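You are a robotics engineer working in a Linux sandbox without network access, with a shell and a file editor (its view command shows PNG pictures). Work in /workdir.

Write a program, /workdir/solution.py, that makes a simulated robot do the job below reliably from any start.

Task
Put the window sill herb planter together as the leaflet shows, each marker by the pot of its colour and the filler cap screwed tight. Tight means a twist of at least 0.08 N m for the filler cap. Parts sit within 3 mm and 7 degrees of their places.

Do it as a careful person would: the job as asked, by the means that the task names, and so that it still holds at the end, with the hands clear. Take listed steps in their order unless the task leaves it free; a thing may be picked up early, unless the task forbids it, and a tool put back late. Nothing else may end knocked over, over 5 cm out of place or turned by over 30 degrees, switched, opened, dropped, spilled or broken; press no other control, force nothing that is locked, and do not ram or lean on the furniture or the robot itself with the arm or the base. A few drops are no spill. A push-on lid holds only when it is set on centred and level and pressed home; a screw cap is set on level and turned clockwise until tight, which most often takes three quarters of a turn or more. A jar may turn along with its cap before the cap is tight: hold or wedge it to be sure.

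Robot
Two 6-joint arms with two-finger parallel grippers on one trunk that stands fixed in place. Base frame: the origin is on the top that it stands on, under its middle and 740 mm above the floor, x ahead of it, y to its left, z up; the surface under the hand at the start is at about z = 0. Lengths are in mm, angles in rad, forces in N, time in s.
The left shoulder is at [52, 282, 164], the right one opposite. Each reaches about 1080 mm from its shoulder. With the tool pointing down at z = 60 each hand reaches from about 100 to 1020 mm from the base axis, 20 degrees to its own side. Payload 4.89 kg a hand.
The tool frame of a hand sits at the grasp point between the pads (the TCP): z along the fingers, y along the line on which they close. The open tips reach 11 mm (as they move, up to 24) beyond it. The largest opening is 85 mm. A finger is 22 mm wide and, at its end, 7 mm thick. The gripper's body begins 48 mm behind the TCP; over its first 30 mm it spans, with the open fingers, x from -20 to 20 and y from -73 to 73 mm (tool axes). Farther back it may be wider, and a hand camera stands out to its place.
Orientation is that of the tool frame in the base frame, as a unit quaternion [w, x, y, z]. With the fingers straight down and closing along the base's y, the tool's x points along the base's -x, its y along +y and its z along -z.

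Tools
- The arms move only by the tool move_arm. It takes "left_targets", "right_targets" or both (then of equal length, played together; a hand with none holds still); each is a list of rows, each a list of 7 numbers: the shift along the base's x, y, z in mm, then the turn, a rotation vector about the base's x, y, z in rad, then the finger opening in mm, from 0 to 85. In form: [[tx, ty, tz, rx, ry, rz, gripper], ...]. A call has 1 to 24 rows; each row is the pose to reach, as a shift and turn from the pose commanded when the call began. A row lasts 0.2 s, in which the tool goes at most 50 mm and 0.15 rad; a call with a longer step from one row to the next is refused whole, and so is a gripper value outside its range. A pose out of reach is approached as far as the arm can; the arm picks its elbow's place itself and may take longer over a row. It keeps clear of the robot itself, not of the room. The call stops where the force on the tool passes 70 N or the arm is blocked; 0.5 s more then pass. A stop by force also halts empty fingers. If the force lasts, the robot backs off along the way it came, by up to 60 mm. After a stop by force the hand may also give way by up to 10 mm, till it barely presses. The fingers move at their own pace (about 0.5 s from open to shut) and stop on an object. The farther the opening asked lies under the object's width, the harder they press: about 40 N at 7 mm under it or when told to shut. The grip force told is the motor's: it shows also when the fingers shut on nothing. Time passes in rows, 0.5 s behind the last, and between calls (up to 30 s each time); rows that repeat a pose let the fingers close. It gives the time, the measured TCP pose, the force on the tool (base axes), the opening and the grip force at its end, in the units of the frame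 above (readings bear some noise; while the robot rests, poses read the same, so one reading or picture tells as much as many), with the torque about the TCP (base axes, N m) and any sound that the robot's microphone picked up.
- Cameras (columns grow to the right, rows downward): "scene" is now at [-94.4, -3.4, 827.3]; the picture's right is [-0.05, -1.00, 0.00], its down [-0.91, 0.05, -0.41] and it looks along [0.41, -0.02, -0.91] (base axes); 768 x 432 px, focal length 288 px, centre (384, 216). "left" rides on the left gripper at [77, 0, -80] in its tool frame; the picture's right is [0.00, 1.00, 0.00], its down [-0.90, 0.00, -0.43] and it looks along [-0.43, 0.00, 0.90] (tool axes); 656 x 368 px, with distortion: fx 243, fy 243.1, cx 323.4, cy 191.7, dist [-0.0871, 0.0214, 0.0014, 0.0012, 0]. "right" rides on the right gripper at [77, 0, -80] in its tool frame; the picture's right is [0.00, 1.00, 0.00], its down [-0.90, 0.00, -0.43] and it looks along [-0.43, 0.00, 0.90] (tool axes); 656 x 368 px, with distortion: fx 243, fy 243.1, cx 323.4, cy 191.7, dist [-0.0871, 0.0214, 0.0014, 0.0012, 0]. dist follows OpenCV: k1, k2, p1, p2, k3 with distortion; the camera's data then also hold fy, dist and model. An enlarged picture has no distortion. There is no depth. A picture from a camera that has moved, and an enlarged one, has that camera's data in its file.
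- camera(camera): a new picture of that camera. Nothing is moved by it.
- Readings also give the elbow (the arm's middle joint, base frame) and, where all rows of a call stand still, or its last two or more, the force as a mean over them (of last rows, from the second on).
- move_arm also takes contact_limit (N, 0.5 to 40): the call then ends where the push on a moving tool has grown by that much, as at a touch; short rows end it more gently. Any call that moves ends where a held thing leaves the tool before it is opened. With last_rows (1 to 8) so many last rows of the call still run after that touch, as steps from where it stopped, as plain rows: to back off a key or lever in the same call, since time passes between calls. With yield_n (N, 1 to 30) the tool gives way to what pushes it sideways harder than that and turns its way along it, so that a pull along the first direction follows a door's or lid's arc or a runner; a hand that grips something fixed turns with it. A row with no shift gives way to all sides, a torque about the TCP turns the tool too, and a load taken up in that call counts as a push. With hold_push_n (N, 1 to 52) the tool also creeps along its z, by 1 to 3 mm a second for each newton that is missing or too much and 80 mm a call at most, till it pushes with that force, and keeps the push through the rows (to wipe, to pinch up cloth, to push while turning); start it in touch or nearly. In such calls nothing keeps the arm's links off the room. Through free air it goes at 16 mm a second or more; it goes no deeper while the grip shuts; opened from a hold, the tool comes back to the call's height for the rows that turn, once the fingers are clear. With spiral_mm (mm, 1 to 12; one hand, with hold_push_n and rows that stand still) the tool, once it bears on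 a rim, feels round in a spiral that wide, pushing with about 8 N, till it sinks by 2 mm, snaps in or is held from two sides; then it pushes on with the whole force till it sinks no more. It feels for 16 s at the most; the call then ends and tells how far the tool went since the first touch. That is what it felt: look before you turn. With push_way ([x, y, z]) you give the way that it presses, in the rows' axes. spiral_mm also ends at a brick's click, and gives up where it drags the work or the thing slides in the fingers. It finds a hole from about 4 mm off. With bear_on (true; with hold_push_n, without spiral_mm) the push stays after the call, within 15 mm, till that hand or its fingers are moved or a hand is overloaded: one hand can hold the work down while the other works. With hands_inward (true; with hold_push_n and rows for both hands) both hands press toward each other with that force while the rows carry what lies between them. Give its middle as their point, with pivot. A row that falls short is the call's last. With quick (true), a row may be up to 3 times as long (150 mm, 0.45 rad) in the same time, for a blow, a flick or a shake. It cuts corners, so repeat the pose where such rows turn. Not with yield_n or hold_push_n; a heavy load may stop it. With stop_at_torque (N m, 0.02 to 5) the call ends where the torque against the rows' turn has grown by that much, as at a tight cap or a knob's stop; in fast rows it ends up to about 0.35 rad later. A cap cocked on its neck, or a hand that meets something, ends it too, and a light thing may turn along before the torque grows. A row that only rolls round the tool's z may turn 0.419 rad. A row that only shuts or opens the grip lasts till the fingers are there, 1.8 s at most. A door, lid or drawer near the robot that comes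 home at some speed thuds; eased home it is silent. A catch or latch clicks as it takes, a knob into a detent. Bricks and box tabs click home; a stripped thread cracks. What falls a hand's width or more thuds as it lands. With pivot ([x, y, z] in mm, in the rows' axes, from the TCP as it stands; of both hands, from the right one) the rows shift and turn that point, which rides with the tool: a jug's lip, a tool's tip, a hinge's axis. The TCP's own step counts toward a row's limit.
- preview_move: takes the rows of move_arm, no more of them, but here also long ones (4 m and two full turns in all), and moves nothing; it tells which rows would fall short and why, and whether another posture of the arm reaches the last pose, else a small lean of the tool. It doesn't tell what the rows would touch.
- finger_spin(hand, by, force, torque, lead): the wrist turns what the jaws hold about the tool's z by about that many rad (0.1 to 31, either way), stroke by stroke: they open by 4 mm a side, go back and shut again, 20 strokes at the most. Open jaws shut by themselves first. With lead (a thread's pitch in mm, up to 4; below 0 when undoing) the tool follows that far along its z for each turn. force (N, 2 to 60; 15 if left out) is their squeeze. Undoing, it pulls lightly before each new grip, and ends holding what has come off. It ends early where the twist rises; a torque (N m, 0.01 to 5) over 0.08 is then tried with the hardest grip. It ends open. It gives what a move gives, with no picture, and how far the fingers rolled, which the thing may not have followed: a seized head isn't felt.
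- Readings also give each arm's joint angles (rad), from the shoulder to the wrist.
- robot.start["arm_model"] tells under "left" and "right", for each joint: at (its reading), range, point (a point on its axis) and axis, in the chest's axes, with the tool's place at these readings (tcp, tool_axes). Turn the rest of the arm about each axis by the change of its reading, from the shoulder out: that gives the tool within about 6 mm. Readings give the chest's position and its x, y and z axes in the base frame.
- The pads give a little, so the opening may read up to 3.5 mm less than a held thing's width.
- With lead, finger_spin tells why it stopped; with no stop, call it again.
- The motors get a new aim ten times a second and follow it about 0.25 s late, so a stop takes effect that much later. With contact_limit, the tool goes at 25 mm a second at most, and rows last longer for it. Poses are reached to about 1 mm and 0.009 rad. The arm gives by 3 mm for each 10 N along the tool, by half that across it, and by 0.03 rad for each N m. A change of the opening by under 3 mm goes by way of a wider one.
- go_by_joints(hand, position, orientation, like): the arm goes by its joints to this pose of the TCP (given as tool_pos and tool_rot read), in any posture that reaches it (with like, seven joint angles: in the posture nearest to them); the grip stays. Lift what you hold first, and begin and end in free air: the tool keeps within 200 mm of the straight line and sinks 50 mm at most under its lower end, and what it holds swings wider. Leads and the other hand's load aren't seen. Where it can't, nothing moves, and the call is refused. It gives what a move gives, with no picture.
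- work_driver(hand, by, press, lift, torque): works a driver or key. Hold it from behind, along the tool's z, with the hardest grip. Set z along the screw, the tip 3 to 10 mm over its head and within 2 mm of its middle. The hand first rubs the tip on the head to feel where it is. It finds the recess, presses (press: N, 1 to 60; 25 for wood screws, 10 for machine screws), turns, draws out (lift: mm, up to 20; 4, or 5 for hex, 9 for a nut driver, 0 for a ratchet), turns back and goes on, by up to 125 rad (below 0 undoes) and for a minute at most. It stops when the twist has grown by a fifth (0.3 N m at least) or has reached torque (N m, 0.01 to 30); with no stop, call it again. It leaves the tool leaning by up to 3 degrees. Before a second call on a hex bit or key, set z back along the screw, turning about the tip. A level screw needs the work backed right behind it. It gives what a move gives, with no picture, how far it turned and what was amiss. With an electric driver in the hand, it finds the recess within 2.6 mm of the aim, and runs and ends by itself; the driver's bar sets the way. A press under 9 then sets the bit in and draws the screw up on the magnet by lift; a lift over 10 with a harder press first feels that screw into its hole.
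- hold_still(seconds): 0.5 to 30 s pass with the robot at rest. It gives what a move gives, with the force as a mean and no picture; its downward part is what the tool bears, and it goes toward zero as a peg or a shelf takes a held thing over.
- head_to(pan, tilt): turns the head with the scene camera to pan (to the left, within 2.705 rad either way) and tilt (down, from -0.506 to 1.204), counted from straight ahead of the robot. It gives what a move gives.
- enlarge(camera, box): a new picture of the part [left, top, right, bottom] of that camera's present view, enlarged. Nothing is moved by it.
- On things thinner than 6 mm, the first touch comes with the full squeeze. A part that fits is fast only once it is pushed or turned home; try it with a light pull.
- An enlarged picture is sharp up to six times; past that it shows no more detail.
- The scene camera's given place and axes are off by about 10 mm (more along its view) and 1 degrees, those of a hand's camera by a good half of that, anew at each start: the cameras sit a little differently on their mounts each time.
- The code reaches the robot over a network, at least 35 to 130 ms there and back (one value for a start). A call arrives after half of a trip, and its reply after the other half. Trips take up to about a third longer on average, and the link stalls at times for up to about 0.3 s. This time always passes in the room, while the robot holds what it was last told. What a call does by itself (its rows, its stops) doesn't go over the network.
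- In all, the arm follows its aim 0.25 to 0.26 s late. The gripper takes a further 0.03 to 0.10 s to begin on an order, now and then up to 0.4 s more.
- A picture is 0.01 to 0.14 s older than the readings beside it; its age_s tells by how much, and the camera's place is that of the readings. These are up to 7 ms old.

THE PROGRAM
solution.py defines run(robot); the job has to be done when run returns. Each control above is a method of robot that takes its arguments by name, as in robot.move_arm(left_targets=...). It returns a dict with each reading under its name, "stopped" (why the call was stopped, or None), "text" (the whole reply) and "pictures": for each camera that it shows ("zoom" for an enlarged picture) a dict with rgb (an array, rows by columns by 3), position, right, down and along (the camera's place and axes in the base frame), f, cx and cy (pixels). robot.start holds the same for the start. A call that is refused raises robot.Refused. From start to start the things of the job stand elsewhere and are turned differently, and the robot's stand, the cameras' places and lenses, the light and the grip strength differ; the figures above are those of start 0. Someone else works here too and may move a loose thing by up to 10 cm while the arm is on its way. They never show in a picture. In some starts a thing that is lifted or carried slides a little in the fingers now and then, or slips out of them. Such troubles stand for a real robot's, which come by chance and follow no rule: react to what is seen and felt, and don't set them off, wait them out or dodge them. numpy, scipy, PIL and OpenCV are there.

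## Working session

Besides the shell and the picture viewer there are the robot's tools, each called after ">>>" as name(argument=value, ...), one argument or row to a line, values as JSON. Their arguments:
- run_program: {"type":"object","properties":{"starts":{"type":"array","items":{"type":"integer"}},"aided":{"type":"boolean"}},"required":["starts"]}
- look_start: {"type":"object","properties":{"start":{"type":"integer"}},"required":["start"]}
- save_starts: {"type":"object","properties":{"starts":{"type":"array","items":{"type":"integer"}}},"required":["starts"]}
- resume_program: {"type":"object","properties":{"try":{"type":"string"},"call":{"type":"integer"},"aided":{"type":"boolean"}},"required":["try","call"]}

Start 0 reads:
clock: 0.0
left_tool_pos: [496.2, 261.7, 321.8]
left_tool_rot: [0.0, 0.0, 1.0, 0.0]
left_force: [-0.5, 0.3, 0.3]
left_ft_torque: [0.0, 0.03, -0.01]
left_width: 85.3
left_gripper_force: 0.1
left_joint angles: [0.054, -0.112, 0.0, 1.74, 1.628, 1.571, 0.054]
left_elbow: [12.9, 416.2, 582.8]
right_tool_pos: [531.4, -179.2, 325.3]
right_tool_rot: [0.0, 0.0, 1.0, 0.0]
right_force: [0.5, 0.5, 0.2]
right_ft_torque: [0.01, -0.03, 0.01]
right_width: 85.1
right_gripper_force: 0.0
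right_joint angles: [0.216, 0.049, 0.0, 1.576, 1.625, 1.571, 0.216]
right_elbow: [79.0, -407.1, 590.6]
chest position: [-0.2, -0.0, 164.1]
chest axes: [[1.0, -0.0004, 0.0], [0.0004, 1.0, 0.0], [0.0, 0.0, 1.0]]
head pan, tilt: [-0.052, 1.15]
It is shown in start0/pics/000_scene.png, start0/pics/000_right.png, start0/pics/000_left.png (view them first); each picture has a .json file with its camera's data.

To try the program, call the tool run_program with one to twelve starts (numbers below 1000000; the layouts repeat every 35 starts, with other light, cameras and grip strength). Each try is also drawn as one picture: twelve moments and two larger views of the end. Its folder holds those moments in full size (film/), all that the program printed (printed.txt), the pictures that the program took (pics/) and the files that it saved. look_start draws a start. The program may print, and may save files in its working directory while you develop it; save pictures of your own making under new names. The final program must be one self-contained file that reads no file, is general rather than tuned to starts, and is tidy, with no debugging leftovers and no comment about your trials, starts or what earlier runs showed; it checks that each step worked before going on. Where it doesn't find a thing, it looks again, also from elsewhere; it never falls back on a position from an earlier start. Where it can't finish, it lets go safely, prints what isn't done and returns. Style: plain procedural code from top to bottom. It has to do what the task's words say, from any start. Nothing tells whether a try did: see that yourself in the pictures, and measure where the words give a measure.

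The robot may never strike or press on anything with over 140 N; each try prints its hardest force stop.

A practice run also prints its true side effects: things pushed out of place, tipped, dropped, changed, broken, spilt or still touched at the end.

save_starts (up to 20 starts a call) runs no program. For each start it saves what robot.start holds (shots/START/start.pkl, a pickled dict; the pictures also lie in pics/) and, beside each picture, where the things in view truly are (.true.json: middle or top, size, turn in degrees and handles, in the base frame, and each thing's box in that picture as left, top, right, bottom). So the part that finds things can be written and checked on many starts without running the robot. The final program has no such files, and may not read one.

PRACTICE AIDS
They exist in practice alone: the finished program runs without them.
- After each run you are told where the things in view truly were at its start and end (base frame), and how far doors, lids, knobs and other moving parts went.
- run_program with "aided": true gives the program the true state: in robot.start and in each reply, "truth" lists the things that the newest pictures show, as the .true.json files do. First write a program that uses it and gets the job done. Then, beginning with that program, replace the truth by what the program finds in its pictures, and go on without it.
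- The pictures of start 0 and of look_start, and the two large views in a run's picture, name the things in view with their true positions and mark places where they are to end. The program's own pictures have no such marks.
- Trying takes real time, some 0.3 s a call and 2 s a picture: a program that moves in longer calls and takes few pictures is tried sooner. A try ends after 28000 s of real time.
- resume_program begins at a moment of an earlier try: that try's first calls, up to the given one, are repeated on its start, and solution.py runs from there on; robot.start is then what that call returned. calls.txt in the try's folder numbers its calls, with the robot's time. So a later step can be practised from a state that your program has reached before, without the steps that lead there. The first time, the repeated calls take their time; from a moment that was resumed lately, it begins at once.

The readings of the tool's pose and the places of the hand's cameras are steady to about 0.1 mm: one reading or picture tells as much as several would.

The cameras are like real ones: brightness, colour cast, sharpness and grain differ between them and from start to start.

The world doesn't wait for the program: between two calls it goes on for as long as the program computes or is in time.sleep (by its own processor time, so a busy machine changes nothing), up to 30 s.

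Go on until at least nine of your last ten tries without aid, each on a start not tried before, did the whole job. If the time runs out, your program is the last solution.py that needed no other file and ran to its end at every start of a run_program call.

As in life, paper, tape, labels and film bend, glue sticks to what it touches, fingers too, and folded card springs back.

```bash
cd /workdir; ls -laR . | head -50; cat start0/pics/*.json
```

```text
.:
total 16
drwxr-xr-x  4 agent agent 4096 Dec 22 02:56 .
drwxr-xr-x 22 root  root  4096 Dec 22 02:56 ..
drwxr-xr-x  2 agent agent 4096 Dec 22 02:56 pics
drwxr-xr-x  3 agent agent 4096 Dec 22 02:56 start0

./pics:
total 8
drwxr-xr-x 2 agent agent 4096 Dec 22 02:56 .
drwxr-xr-x 4 agent agent 4096 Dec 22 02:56 ..

./start0:
total 12
drwxr-xr-x 3 agent agent 4096 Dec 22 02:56 .
drwxr-xr-x 4 agent agent 4096 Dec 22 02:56 ..
drwxr-xr-x 2 agent agent 4096 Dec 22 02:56 pics

./start0/pics:
total 1072
drwxr-xr-x 2 agent agent   4096 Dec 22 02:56 .
drwxr-xr-x 3 agent agent   4096 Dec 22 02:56 ..
-rw-r--r-- 1 agent agent    271 Jan  1  1970 000_left.json
-rw-r--r-- 1 agent agent 318796 Jan  1  1970 000_left.png
-rw-r--r-- 1 agent agent    269 Jan  1  1970 000_right.json
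-rw-r--r-- 1 agent agent 310045 Jan  1  1970 000_right.png
-rw-r--r-- 1 agent agent    195 Jan  1  1970 000_scene.json
-rw-r--r-- 1 agent agent 445760 Jan  1  1970 000_scene.png
{"position": [419.4, 261.0, 402.2], "right": [-0.0016, 1.0, -0.001], "down": [0.9023, 0.0018, 0.4311], "along": [0.4311, -0.0002, -0.9023], "f": 243.0, "cx": 323.4, "cy": 191.7, "fy": 243.1, "dist": [-0.0871, 0.0214, 0.0014, 0.0012, 0], "model": "radial", "age_s": 0.024}{"position": [455.2, -178.8, 405.7], "right": [-0.0012, 1.0, -0.0005], "down": [0.9024, 0.0012, 0.4308], "along": [0.4308, 0.0, -0.9024], "f": 243.0, "cx": 323.4, "cy": 191.7, "fy": 243.1, "dist": [-0.0871, 0.0214, 0.0014, 0.0012, 0], "model": "radial", "age_s": 0.048}{"position": [-94.4, -3.4, 827.3], "right": [-0.0521, -0.9986, 0.0], "down": [-0.9114, 0.0475, -0.4087], "along": [0.4081, -0.0213, -0.9127], "f": 287.7, "cx": 384.0, "cy": 216.0, "age_s": 0.044}
```

View /workdir/start0/pics/000_scene.png

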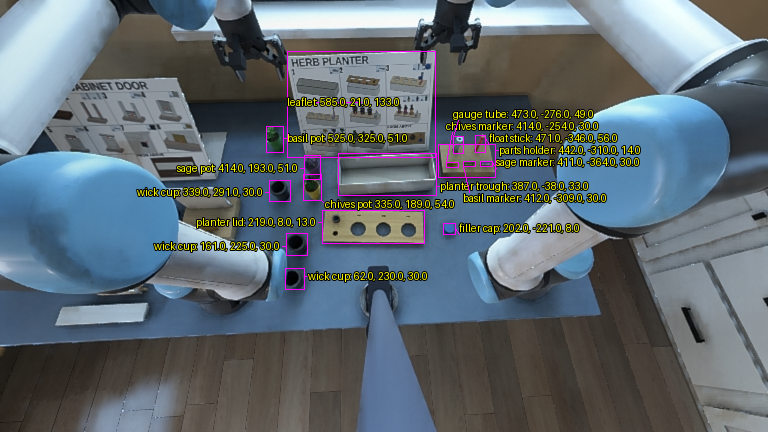

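View /workdir/start0/pics/000_right.png

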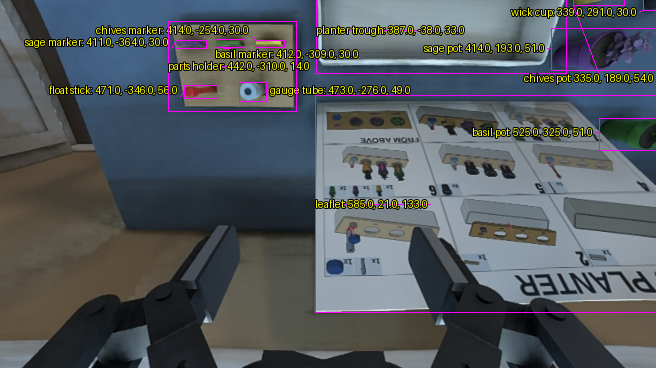

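View /workdir/start0/pics/000_left.png

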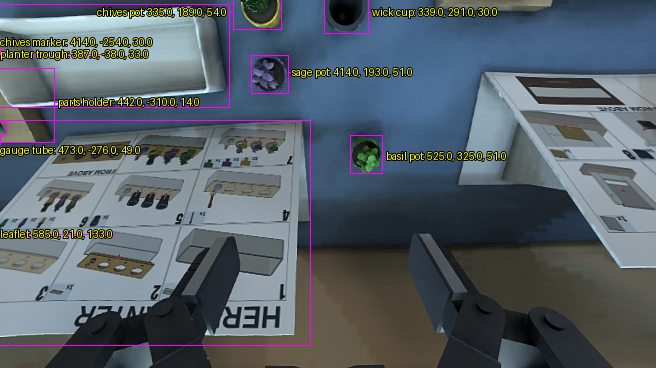

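>>> save_starts(
  starts=[0,1,2,3,4,5,6,7,8,9,10,11,12,13,14,15,16,17,18,19],
)

```text
shots/0: start.pkl, pics/000_scene.true.json, pics/000_right.true.json, pics/000_left.true.json
shots/1: start.pkl, pics/000_scene.true.json, pics/000_right.true.json, pics/000_left.true.json
shots/2: start.pkl, pics/000_scene.true.json, pics/000_right.true.json, pics/000_left.true.json
shots/3: start.pkl, pics/000_scene.true.json, pics/000_right.true.json, pics/000_left.true.json
shots/4: start.pkl, pics/000_scene.true.json, pics/000_right.true.json, pics/000_left.true.json
shots/5: start.pkl, pics/000_scene.true.json, pics/000_right.true.json, pics/000_left.true.json
shots/6: start.pkl, pics/000_scene.true.json, pics/000_right.true.json, pics/000_left.true.json
shots/7: start.pkl, pics/000_scene.true.json, pics/000_right.true.json, pics/000_left.true.json
shots/8: start.pkl, pics/000_scene.true.json, pics/000_right.true.json, pics/000_left.true.json
shots/9: start.pkl, pics/000_scene.true.json, pics/000_right.true.json, pics/000_left.true.json
shots/10: start.pkl, pics/000_scene.true.json, pics/000_right.true.json, pics/000_left.true.json
shots/11: start.pkl, pics/000_scene.true.json, pics/000_right.true.json, pics/000_left.true.json
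shots/12: start.pkl, pics/000_scene.true.json, pics/000_right.true.json, pics/000_left.true.json
shots/13: start.pkl, pics/000_scene.true.json, pics/000_right.true.json, pics/000_left.true.json
shots/14: start.pkl, pics/000_scene.true.json, pics/000_right.true.json, pics/000_left.true.json
shots/15: start.pkl, pics/000_scene.true.json, pics/000_right.true.json, pics/000_left.true.json
shots/16: start.pkl, pics/000_scene.true.json, pics/000_right.true.json, pics/000_left.true.json
shots/17: start.pkl, pics/000_scene.true.json, pics/000_right.true.json, pics/000_left.true.json
shots/18: start.pkl, pics/000_scene.true.json, pics/000_right.true.json, pics/000_left.true.json
shots/19: start.pkl, pics/000_scene.true.json, pics/000_right.true.json, pics/000_left.true.json
```

```bash
cd /workdir; cat > solution.py <<'EOF'
import numpy as np
def run(robot):
    print(robot.start.keys())
    print(robot.start['arm_model'])
    print(robot.start['text'])
    r = robot.enlarge(camera="scene", box=[280,45,445,165])
    print(r.keys()); print(r['text'])
    r = robot.enlarge(camera="scene", box=[285,65,365,125])
    r = robot.enlarge(camera="scene", box=[360,65,440,125])
    r = robot.enlarge(camera="scene", box=[285,100,365,160])
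    r = robot.enlarge(camera="scene", box=[360,100,440,160])
    r = robot.enlarge(camera="scene", box=[310,140,510,260])
    r = robot.enlarge(camera="right", box=[310,90,656,320])
    r = robot.enlarge(camera="right", box=[160,10,310,120])
EOF
nproc; free -g; python3 -c "import cv2,scipy,numpy;print(cv2.__version__,scipy.__version__,numpy.__version__)"; pip list 2>/dev/null
```

```text
2
               total        used        free      shared  buff/cache   available
Mem:               3           0           3           0           0           3
Swap:              0           0           0
4.12.0 1.16.1 2.3.5
```

>>> run_program(
  starts=[0],
  aided=true,
)

```text
start 0: the program ran to its end; ended at 1 s after 8 calls; force stops 0; side effects: none; picture: runs/002_start0/film.png
truly, at the start (base frame, mm): planter trough middle [387.0, -38.0, 33.0], turned -89.0 degrees; planter lid middle [219.0, 8.0, 13.0], turned 86.0 degrees; wick cup middle [161.0, 225.0, 30.0], turned -105.0 degrees; basil pot middle [525.0, 325.0, 51.0], turned 157.0 degrees; basil marker middle [412.0, -309.0, 30.0], turned -92.0 degrees; wick cup middle [339.0, 291.0, 30.0], turned -142.0 degrees; sage pot middle [414.0, 193.0, 51.0], turned -56.0 degrees; sage marker middle [411.0, -364.0, 30.0], turned -92.0 degrees; wick cup middle [62.0, 230.0, 30.0], turned 79.0 degrees; chives pot middle [335.0, 189.0, 54.0], turned -5.0 degrees; chives marker middle [414.0, -254.0, 30.0], turned -92.0 degrees; gauge tube middle [473.0, -276.0, 49.0], turned -92.0 degrees; float stick middle [471.0, -346.0, 56.0], turned -92.0 degrees; filler cap middle [202.0, -221.0, 8.0], turned -102.0 degrees; leaflet middle [585.0, 21.0, 133.0], turned -88.0 degrees; parts holder middle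 [442.0, -310.0, 14.0], turned -92.0 degrees
truly, at the end (base frame, mm): planter trough middle [387.0, -38.0, 33.0], turned -89.0 degrees; planter lid middle [219.0, 8.0, 13.0], turned 86.0 degrees; wick cup middle [161.0, 225.0, 30.0], turned -105.0 degrees; basil pot middle [525.0, 325.0, 51.0], turned 157.0 degrees; basil marker middle [412.0, -309.0, 30.0], turned -92.0 degrees; wick cup middle [339.0, 291.0, 30.0], turned -142.0 degrees; sage pot middle [414.0, 193.0, 51.0], turned -56.0 degrees; sage marker middle [411.0, -364.0, 30.0], turned -92.0 degrees; wick cup middle [62.0, 230.0, 30.0], turned 79.0 degrees; chives pot middle [335.0, 189.0, 54.0], turned -5.0 degrees; chives marker middle [414.0, -254.0, 30.0], turned -92.0 degrees; gauge tube middle [473.0, -276.0, 49.0], turned -92.0 degrees; float stick middle [471.0, -346.0, 56.0], turned -92.0 degrees; filler cap middle [202.0, -221.0, 8.0], turned -102.0 degrees; leaflet middle [585.0, 21.0, 133.0], turned -88.0 degrees; parts holder middle [442.0, -310.0, 14.0], turned -92.0 degrees
'right_width', 'right_gripper_force', 'right_joint angles', 'right_elbow', 'chest position', 'chest axes', 'head pan, tilt', 'truth', 'pictures', 'arm_model'])
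{'left': {'at': [0.05445, -0.11153, 0.0, 1.74027, 1.62892, 1.57045, 0.05428], 'range': [[-2.96706, 2.96706], [-1.65806, 1.95477], [0.0, 0.0], [0.03491, 2.86234], [-1.15192, 4.76475], [-2.96706, 2.96706], [-3.05433, 3.05433]], 'point': [[60.0, 420.0, 0.0], [52.5, 282.2, 0.0], [52.5, 282.2, 0.0], [12.3, 415.6, 422.4], [403.1, 394.3, 399.7], [396.2, 267.5, 399.7], [496.1, 262.0, 299.8]], 'axis': [[0.0, 0.0, -1.0], [0.0543, 0.9985, 0.0], [0.0, 0.0, 0.0], [0.0543, 0.9985, 0.0], [-0.0543, -0.9985, 0.0], [0.9985, -0.0543, 0.0003], [-0.0003, 0.0004, 1.0]], 'slides': [False, False, False, False, False, False, False], 'tcp': [496.1, 262.0, 157.7], 'tool_axes': [[-1.0, 0.0001, -0.0003], [0.0001, 1.0, -0.0004], [0.0003, -0.0004, -1.0]]}, 'right': {'at': [0.21642, 0.04922, 0.0, 1.57603, 1.62525, 1.5708, 0.21677], 'range': [[-2.96706, 2.96706], [-1.65806, 1.95477], [0.0, 0.0], [0.03491, 2.86234], [-1.15192, 4.76475], [-2.96706, 2.96706], [-3.05433, 3.05433]], 'point': [[60.0, -420.0, 0.0], [30.4, -285.2, 0.0], [30.4, -285.2, 0.0], [78.9, -408.7, 424.5], [461.2, -324.6, 403.2], [433.9, -200.6, 403.2], [531.6, -179.1, 303.3]], 'axis': [[0.0, 0.0, 1.0], [-0.2147, 0.9767, 0.0], [0.0, 0.0, 0.0], [-0.2147, 0.9767, 0.0], [0.2147, -0.9767, 0.0], [-0.9767, -0.2147, -0.0002], [0.0002, 0.0001, -1.0]], 'slides': [False, False, False, False, False, False, False], 'tcp': [531.6, -179.1, 161.2], 'tool_axes': [[-1.0, 0.0004, -0.0002], [0.0004, 1.0, 0.0001], [0.0002, 0.0001, -1.0]]}}
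clock: 0.0
left_tool_pos: [496.2, 261.7, 321.8]
left_tool_rot: [0.0, 0.0, 1.0, 0.0]
left_force: [-0.5, 0.3, 0.3]
left_ft_torque: [0.0, 0.03, -0.01]
left_width: 85.3
left_gripper_force: 0.1
left_joint angles: [0.054, -0.112, 0.0, 1.74, 1.628, 1.571, 0.054]
left_elbow: [12.9, 416.2, 582.8]
right_tool_pos: [531.4, -179.2, 325.3]
right_tool_rot: [0.0, 0.0, 1.0, 0.0]
right_force: [0.5, 0.5, 0.2]
right_ft_torque: [0.01, -0.03, 0.01]
right_width: 85.1
right_gripper_force: 0.0
right_joint angles: [0.216, 0.049, 0.0, 1.576, 1.625, 1.571, 0.216]
right_elbow: [79.0, -407.1, 590.6]
chest position: [-0.2, -0.0, 164.1]
chest axes: [[1.0, -0.0004, 0.0], [0.0004, 1.0, 0.0], [0.0, 0.0, 1.0]]
head pan, tilt: [-0.052, 1.15]
dict_keys(['stopped', 'text', '3.60 times; it has an f, cx and cy of its own', 'truth', 'pictures'])
3.60 times; it has an f, cx and cy of its own
```

```bash
cd /workdir; ls -R runs shots/0; cat runs/002_start0/calls.txt; head -c 1500 runs/002_start0/printed.txt; echo; cat shots/0/pics/000_scene.true.json
```

```text
runs:
002_start0

runs/002_start0:
calls.txt
film
film.png
pics
printed.txt
solution.py

runs/002_start0/film:
00_0s.png
01_0s.png
02_0s.png
03_0s.png
04_0s.png
05_0s.png
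06_1s.png
07_1s.png
08_1s.png
09_1s.png
10_1s.png
11_1s.png

runs/002_start0/pics:
000_left.json
000_left.png
000_right.json
000_right.png
000_scene.json
000_scene.png
001_zoom.json
001_zoom.png
002_zoom.json
002_zoom.png
003_zoom.json
003_zoom.png
004_zoom.json
004_zoom.png
005_zoom.json
005_zoom.png
006_zoom.json
006_zoom.png
007_zoom.json
007_zoom.png
008_zoom.json
008_zoom.png

shots/0:
pics
start.pkl

shots/0/pics:
000_left.json
000_left.png
000_left.true.json
000_right.json
000_right.png
000_right.true.json
000_scene.json
000_scene.png
000_scene.true.json
1 0.1 s enlarge
2 0.2 s enlarge
3 0.3 s enlarge
4 0.5 s enlarge
5 0.6 s enlarge
6 0.7 s enlarge
7 0.8 s enlarge
8 1.0 s enlarge
dict_keys(['stopped', 'text', 'clock', 'left_tool_pos', 'left_tool_rot', 'left_force', 'left_ft_torque', 'left_width', 'left_gripper_force', 'left_joint angles', 'left_elbow', 'right_tool_pos', 'right_tool_rot', 'right_force', 'right_ft_torque', 'right_width', 'right_gripper_force', 'right_joint angles', 'right_elbow', 'chest position', 'chest axes', 'head pan, tilt', 'truth', 'pictures', 'arm_model'])
{'left': {'at': [0.05445, -0.11153, 0.0, 1.74027, 1.62892, 1.57045, 0.05428], 'range': [[-2.96706, 2.96706], [-1.65806, 1.95477], [0.0, 0.0], [0.03491, 2.86234], [-1.15192, 4.76475], [-2.96706, 2.96706], [-3.05433, 3.05433]], 'point': [[60.0, 420.0, 0.0], [52.5, 282.2, 0.0], [52.5, 282.2, 0.0], [12.3, 415.6, 422.4], [403.1, 394.3, 399.7], [396.2, 267.5, 399.7], [496.1, 262.0, 299.8]], 'axis': [[0.0, 0.0, -1.0], [0.0543, 0.9985, 0.0], [0.0, 0.0, 0.0], [0.0543, 0.9985, 0.0], [-0.0543, -0.9985, 0.0], [0.9985, -0.0543, 0.0003], [-0.0003, 0.0004, 1.0]], 'slides': [False, False, False, False, False, False, False], 'tcp': [496.1, 262.0, 157.7], 'tool_axes': [[-1.0, 0.0001, -0.0003], [0.0001, 1.0,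 -0.0004], [0.0003, -0.0004, -1.0]]}, 'right': {'at': [0.21642, 0.04922, 0.0, 1.57603, 1.62525, 1.5708, 0.21677], 'range': [[-2.96706, 2.96706], [-1.65806, 1.95477], [0.0, 0.0], [0.03491, 2.86234], [-1.15192, 4.76475], [-2.96706, 2.96706], [-3.05433, 3.05433]], 'point': [[60.0, -420.0, 0.0], [30.4, -285.2, 0.0], [30.4, -285.2, 0.0], [78.9, -408.7, 424.5], [461.2, -324.6, 403.2], [433.9, -200.6
{"time_s": 0.0, "things": [{"name": "planter trough", "centre": [387.0, -38.0, 33.0], "size": [300.0, 100.0, 66.0], "yaw": -89.0, "tilt": 0, "foot_top_z": [0.0, 66.0], "box": [338, 153, 436, 195]}, {"name": "planter lid", "centre": [219.0, 8.0, 13.0], "size": [300.0, 100.0, 25.0], "yaw": 86.0, "tilt": 0, "foot_top_z": [0.0, 25.0], "box": [322, 210, 424, 243]}, {"name": "wick cup", "centre": [161.0, 225.0, 30.0], "size": [52.0, 52.0, 59.0], "yaw": -105.0, "tilt": 0, "foot_top_z": [0.0, 59.0], "box": [286, 233, 307, 255]}, {"name": "basil pot", "centre": [525.0, 325.0, 51.0], "size": [46.0, 46.0, 102.0], "yaw": 157.0, "tilt": 0, "foot_top_z": [0.0, 102.0], "box": [266, 126, 283, 152]}, {"name": "basil marker", "centre": [412.0, -309.0, 30.0], "size": [34.0, 4.0, 40.0], "yaw": -92.0, "tilt": 0, "foot_top_z": [10.0, 50.0], "box": [463, 161, 475, 166]}, {"name": "wick cup", "centre": [339.0, 291.0, 30.0], "size": [52.0, 52.0, 59.0], "yaw": -142.0, "tilt": 0, "foot_top_z": [0.0, 59.0], "box": [269, 180, 290, 201]}, {"name": "sage pot", "centre": [414.0, 193.0, 51.0], "size": [46.0, 46.0, 102.0], "yaw": -56.0, "tilt": 0, "foot_top_z": [0.0, 102.0], "box": [304, 155, 320, 179]}, {"name": "sage marker", "centre": [411.0, -364.0, 30.0], "size": [34.0, 4.0, 40.0], "yaw": -92.0, "tilt": 0, "foot_top_z": [10.0, 50.0], "box": [480, 161, 492, 166]}, {"name": "wick cup", "centre": [62.0, 230.0, 30.0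], "size": [52.0, 52.0, 59.0], "yaw": 79.0, "tilt": 0, "foot_top_z": [0.0, 59.0], "box": [285, 268, 304, 289]}, {"name": "chives pot", "centre": [335.0, 189.0, 54.0], "size": [46.0, 46.0, 107.0], "yaw": -5.0, "tilt": 0, "foot_top_z": [0.0, 107.0], "box": [303, 174, 321, 200]}, {"name": "chives marker", "centre": [414.0, -254.0, 30.0], "size": [34.0, 4.0, 40.0], "yaw": -92.0, "tilt": 0, "foot_top_z": [10.0, 50.0], "box": [446, 162, 458, 167]}, {"name": "gauge tube", "centre": [473.0, -276.0, 49.0], "size": [21.0, 20.0, 81.0], "yaw": -92.0, "tilt": 0, "foot_top_z": [8.0, 89.0], "box": [453, 136, 463, 153]}, {"name": "float stick", "centre": [471.0, -346.0, 56.0], "size": [13.0, 13.0, 95.0], "yaw": -92.0, "tilt": 0, "foot_top_z": [8.0, 103.0], "box": [475, 135, 485, 152]}, {"name": "filler cap", "centre": [202.0, -221.0, 8.0], "size": [32.0, 30.0, 16.0], "yaw": -102.0, "tilt": 0, "foot_top_z": [0.0, 16.0], "box": [443, 223, 455, 234]}, {"name": "leaflet", "centre": [585.0, 21.0, 133.0], "size": [420.0, 193.0, 265.0], "yaw": -88.0, "tilt": 0, "foot_top_z": [0.0, 265.0], "box": [287, 51, 435, 157]}, {"name": "parts holder", "centre": [442.0, -310.0, 14.0], "size": [170.0, 110.0, 28.0], "yaw": -92.0, "tilt": 0, "foot_top_z": [0.0, 28.0], "box": [438, 144, 495, 177]}]}
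```

View /workdir/runs/002_start0/film.png

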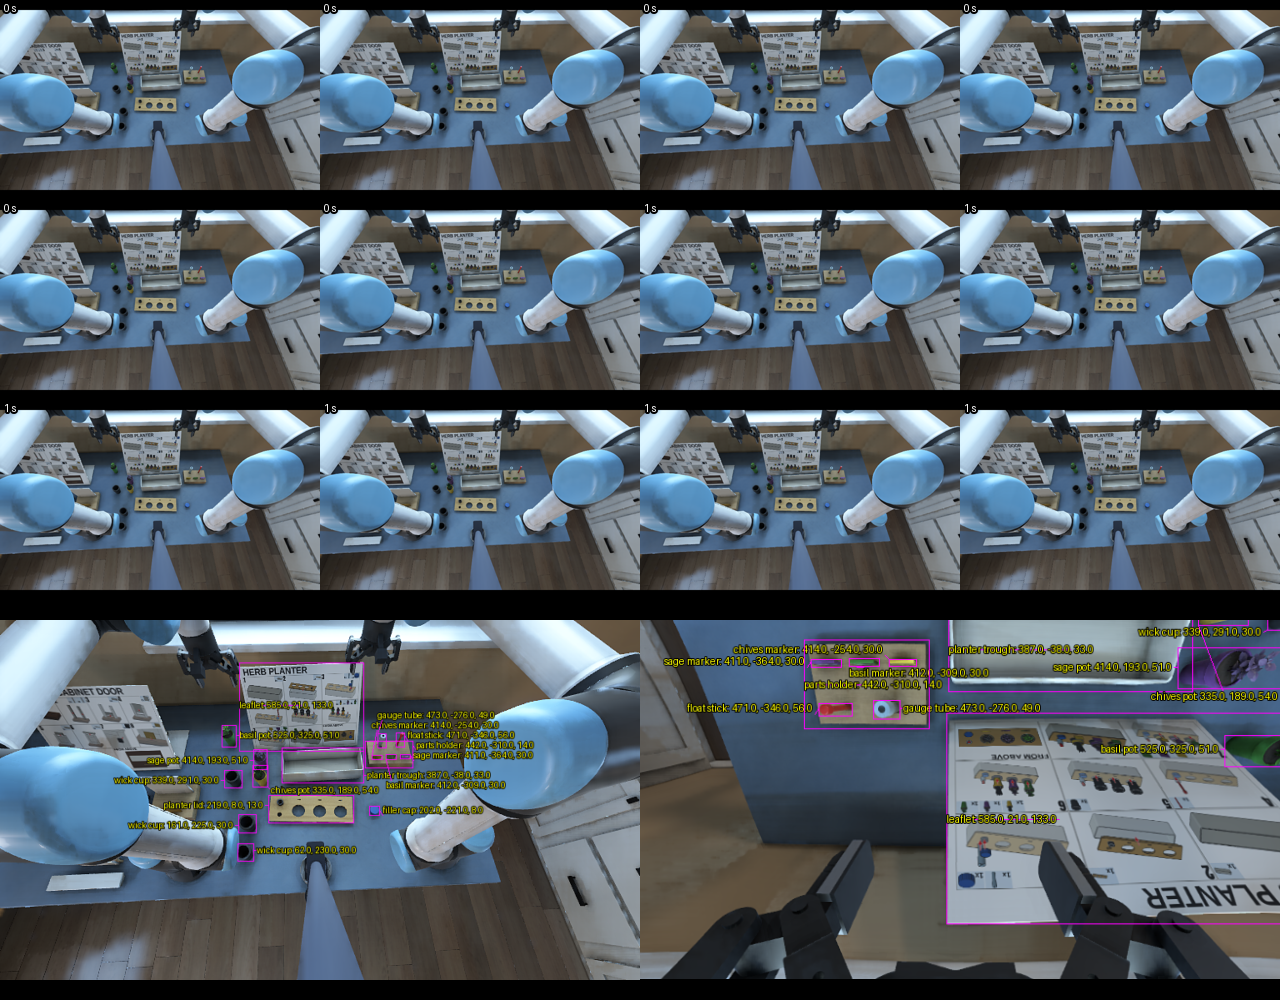

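View /workdir/runs/002_start0/pics/001_zoom.png

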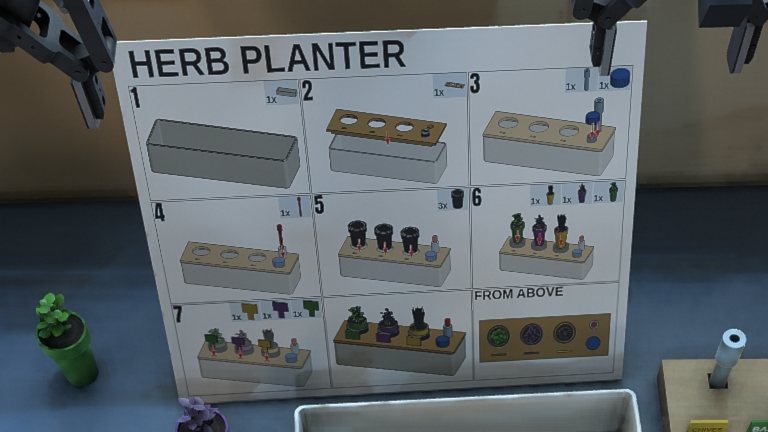

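View /workdir/runs/002_start0/pics/007_zoom.png

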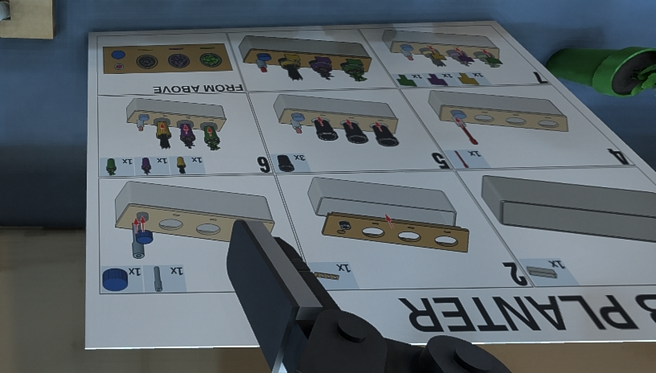

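View /workdir/runs/002_start0/pics/006_zoom.png

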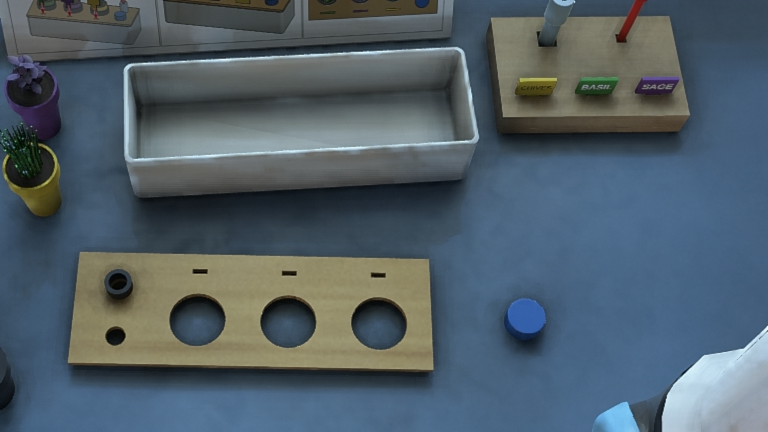

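View /workdir/runs/002_start0/pics/008_zoom.png

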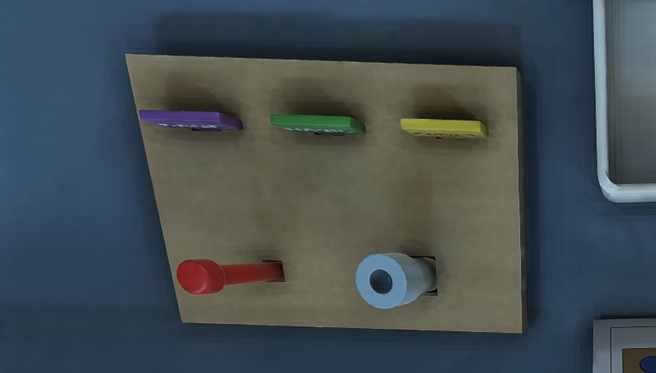

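View /workdir/runs/002_start0/pics/002_zoom.png

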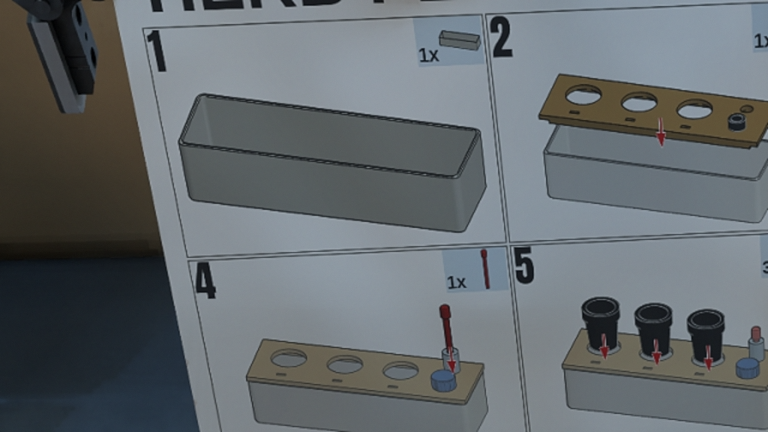

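View /workdir/runs/002_start0/pics/003_zoom.png

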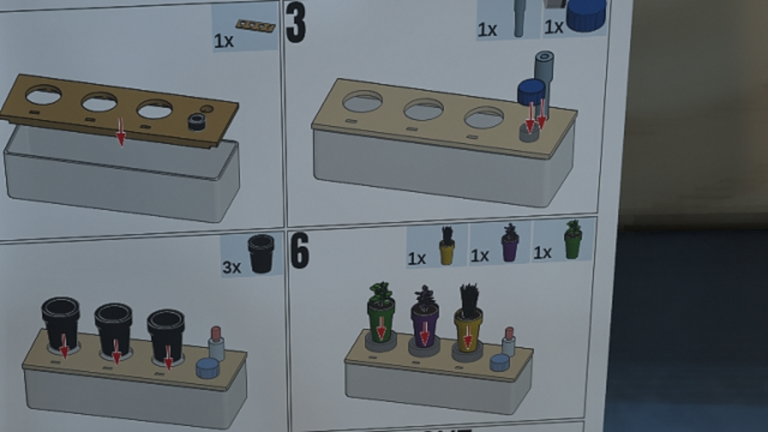

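View /workdir/runs/002_start0/pics/005_zoom.png

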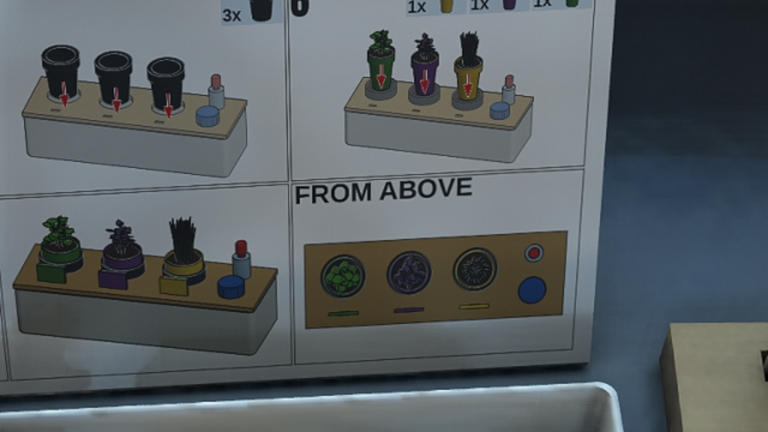

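```bash
cd /workdir; cat > mont.py <<'EOF'
import sys, cv2, numpy as np
def mont(files, out, cols=3, w=None):
    ims=[cv2.imread(f) if isinstance(f,str) else f for f in files]
    if w: ims=[cv2.resize(i,(w,int(i.shape[0]*w/i.shape[1])),interpolation=cv2.INTER_AREA) for i in ims]
    H=max(i.shape[0] for i in ims); W=max(i.shape[1] for i in ims)
    rows=(len(ims)+cols-1)//cols
    M=np.zeros((rows*H,cols*W,3),np.uint8)
    for k,i in enumerate(ims):
        M[k//cols*H:k//cols*H+i.shape[0],k%cols*W:k%cols*W+i.shape[1]]=i
    cv2.imwrite(out,M)
if __name__=="__main__":
    mont(sys.argv[4:],sys.argv[1],int(sys.argv[2]),int(sys.argv[3]) or None)
EOF
mkdir -p v; python3 mont.py v/m1.png 2 0 shots/{1,2,3,4,5,6}/pics/000_scene.png
python3 - <<'EOF'
import json
for s in range(20):
    T=json.load(open(f'/workdir/shots/{s}/pics/000_scene.true.json'))['things']
    print(s, '; '.join(f"{t['name'].replace('planter ','')} {int(t['centre'][0])},{int(t['centre'][1])},{int(t['yaw'])}" for t in T if 'marker' not in t['name'] and t['name'] not in('gauge tube','float stick')))
EOF
```

```text
0 trough 387,-38,-89; lid 219,8,86; wick cup 161,225,-105; basil pot 525,325,157; wick cup 339,291,-142; sage pot 414,193,-56; wick cup 62,230,79; chives pot 335,189,-5; filler cap 202,-221,-102; leaflet 585,21,-88; parts holder 442,-310,-92
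1 trough 337,-22,-87; lid 182,-15,94; wick cup 275,194,102; basil pot 342,440,-132; wick cup -13,90,-5; sage pot 379,200,-168; wick cup 307,317,-5; chives pot 400,306,-87; filler cap 74,-239,-47; leaflet 455,722,-90; parts holder 280,-283,-89
2 trough 395,-20,-67; lid 178,-47,-87; wick cup 471,287,101; basil pot 219,281,67; wick cup 386,444,152; sage pot 405,202,-145; wick cup 138,173,-19; chives pot 308,288,160; filler cap 206,-267,-166; leaflet 624,-32,-89; door panel 296,497,-90
3 trough 391,35,-91; lid 207,85,86; wick cup 95,238,-98; basil pot 517,460,88; wick cup 194,320,-95; sage pot 405,259,109; wick cup 391,420,-159; chives pot 395,330,-85; filler cap 135,-151,-169; leaflet 588,125,-94; door panel 296,547,-90
4 trough 403,-9,-92; lid 231,-1,89; wick cup 435,428,-89; basil pot 392,355,-158; wick cup 214,205,109; sage pot 350,210,-11; wick cup 449,270,135; chives pot 284,302,-64; filler cap 263,-199,-23; leaflet 631,-47,-90; door panel 296,497,-90
5 trough 423,-14,-88; lid 128,-96,96; wick cup 108,235,126; basil pot 251,324,14; wick cup 188,132,104; sage pot 421,246,-35; wick cup 435,423,-104; chives pot 327,338,110; filler cap 230,-252,73; leaflet 619,-61,-87; door panel 296,497,-90
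6 trough 404,47,-91; lid 191,104,-86; wick cup 516,445,-71; basil pot 378,468,168; wick cup 66,214,63; sage pot 519,303,69; wick cup 289,421,168; chives pot 375,356,-85; filler cap 161,-201,175; leaflet 626,25,-91; leaflet 505,772,-90
7 trough 392,67,-95; lid 233,11,94; wick cup 210,236,117; basil pot 324,435,51; sage pot 382,354,93; wick cup 460,423,-114; chives pot 594,322,95; filler cap 257,-204,-103; leaflet 615,46,-87; parts holder 419,-246,-93; leaflet 505,822,-90
8 trough 388,-13,-89; lid 200,-118,-66; wick cup 193,151,-95; basil pot 385,412,-129; wick cup 277,158,-8; sage pot 357,188,9; chives pot 474,293,48; filler cap 283,-315,-28; leaflet 594,2,-95; door panel 296,497,-90; leaflet 505,722,-90
9 trough 386,-23,-91; lid 219,-101,-88; wick cup 431,372,-105; basil pot 395,289,77; wick cup 149,138,57; sage pot 324,179,-174; wick cup 155,249,-151; chives pot 322,318,72; filler cap 311,-244,145; leaflet 585,41,-86; parts holder 450,-336,-74
10 trough 385,-34,93; lid 224,-69,94; wick cup 488,235,172; basil pot 577,285,19; wick cup 336,349,52; sage pot 259,194,101; wick cup 92,207,62; chives pot 355,186,18; filler cap 236,-323,-115; leaflet 622,-32,-92; parts holder 423,-314,-79
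11 trough 386,-66,-98; lid 217,27,97; wick cup 457,165,-132; basil pot 494,261,-10; wick cup 492,347,5; sage pot 339,151,68; wick cup 153,239,-175; chives pot 302,266,-17; filler cap 175,-303,15; leaflet 615,-41,-91; door panel 296,447,-90
12 trough 384,15,-88; lid 197,-2,115; basil pot 372,385,-34; wick cup 476,461,-116; sage pot 336,256,-147; wick cup 283,411,148; chives pot 417,258,48; filler cap 347,-217,30; leaflet 625,81,-88; door panel 296,547,-90; panel holder 261,547,-90
13 trough 328,1,-89; lid 181,20,87; wick cup 260,221,-177; basil pot 356,351,-145; wick cup 552,362,-166; sage pot 391,227,113; wick cup 272,373,87; chives pot 553,280,-26; filler cap 259,-279,50; leaflet 610,-24,-87; door panel 296,497,-90
14 trough 437,-39,-96; lid 260,1,90; wick cup 142,203,-17; basil pot 524,350,70; wick cup 375,236,8; sage pot 472,247,-60; wick cup 224,315,-94; chives pot 431,343,-167; filler cap 194,-200,-121; leaflet 631,-24,-90; door panel 296,497,-90
15 trough 401,-26,-78; lid 222,-37,80; wick cup 222,238,172; basil pot 448,436,34; wick cup 163,352,76; sage pot 330,210,-46; wick cup 444,282,-100; chives pot 528,242,157; parts holder 380,-314,-116; leaflet 616,-35,-91; door panel 296,497,-90
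16 trough 249,-97,1; lid 142,198,101; wick cup 530,265,158; basil pot 390,425,23; wick cup 370,308,20; sage pot 460,110,-58; wick cup 333,84,-40; chives pot 361,184,-47; filler cap 228,-212,113; leaflet 628,-21,-91; door panel 296,497,-90
17 trough 383,36,-86; lid 209,41,97; wick cup 89,143,156; basil pot 499,369,52; sage pot 399,235,102; wick cup 569,453,-106; chives pot 417,339,17; filler cap 351,-175,-34; leaflet 616,102,-88; parts holder 492,-275,-91; leaflet 505,772,-90
18 trough 386,-77,-90; lid 189,-238,-85; wick cup 206,223,104; basil pot 335,280,-118; wick cup 224,111,-4; sage pot 465,135,-173; wick cup 342,136,81; chives pot 424,252,124; filler cap 291,-196,113; leaflet 562,-129,-92; door panel 296,447,-90; parts holder 358,-381,-87
19 trough 409,-68,-91; lid 268,-73,93; wick cup 138,127,-121; basil pot 269,303,119; wick cup 138,-40,12; sage pot 293,127,34; wick cup 481,397,128; chives pot 522,156,-152; filler cap 182,-337,-165; leaflet 578,-134,-90; door panel 296,447,-90
```

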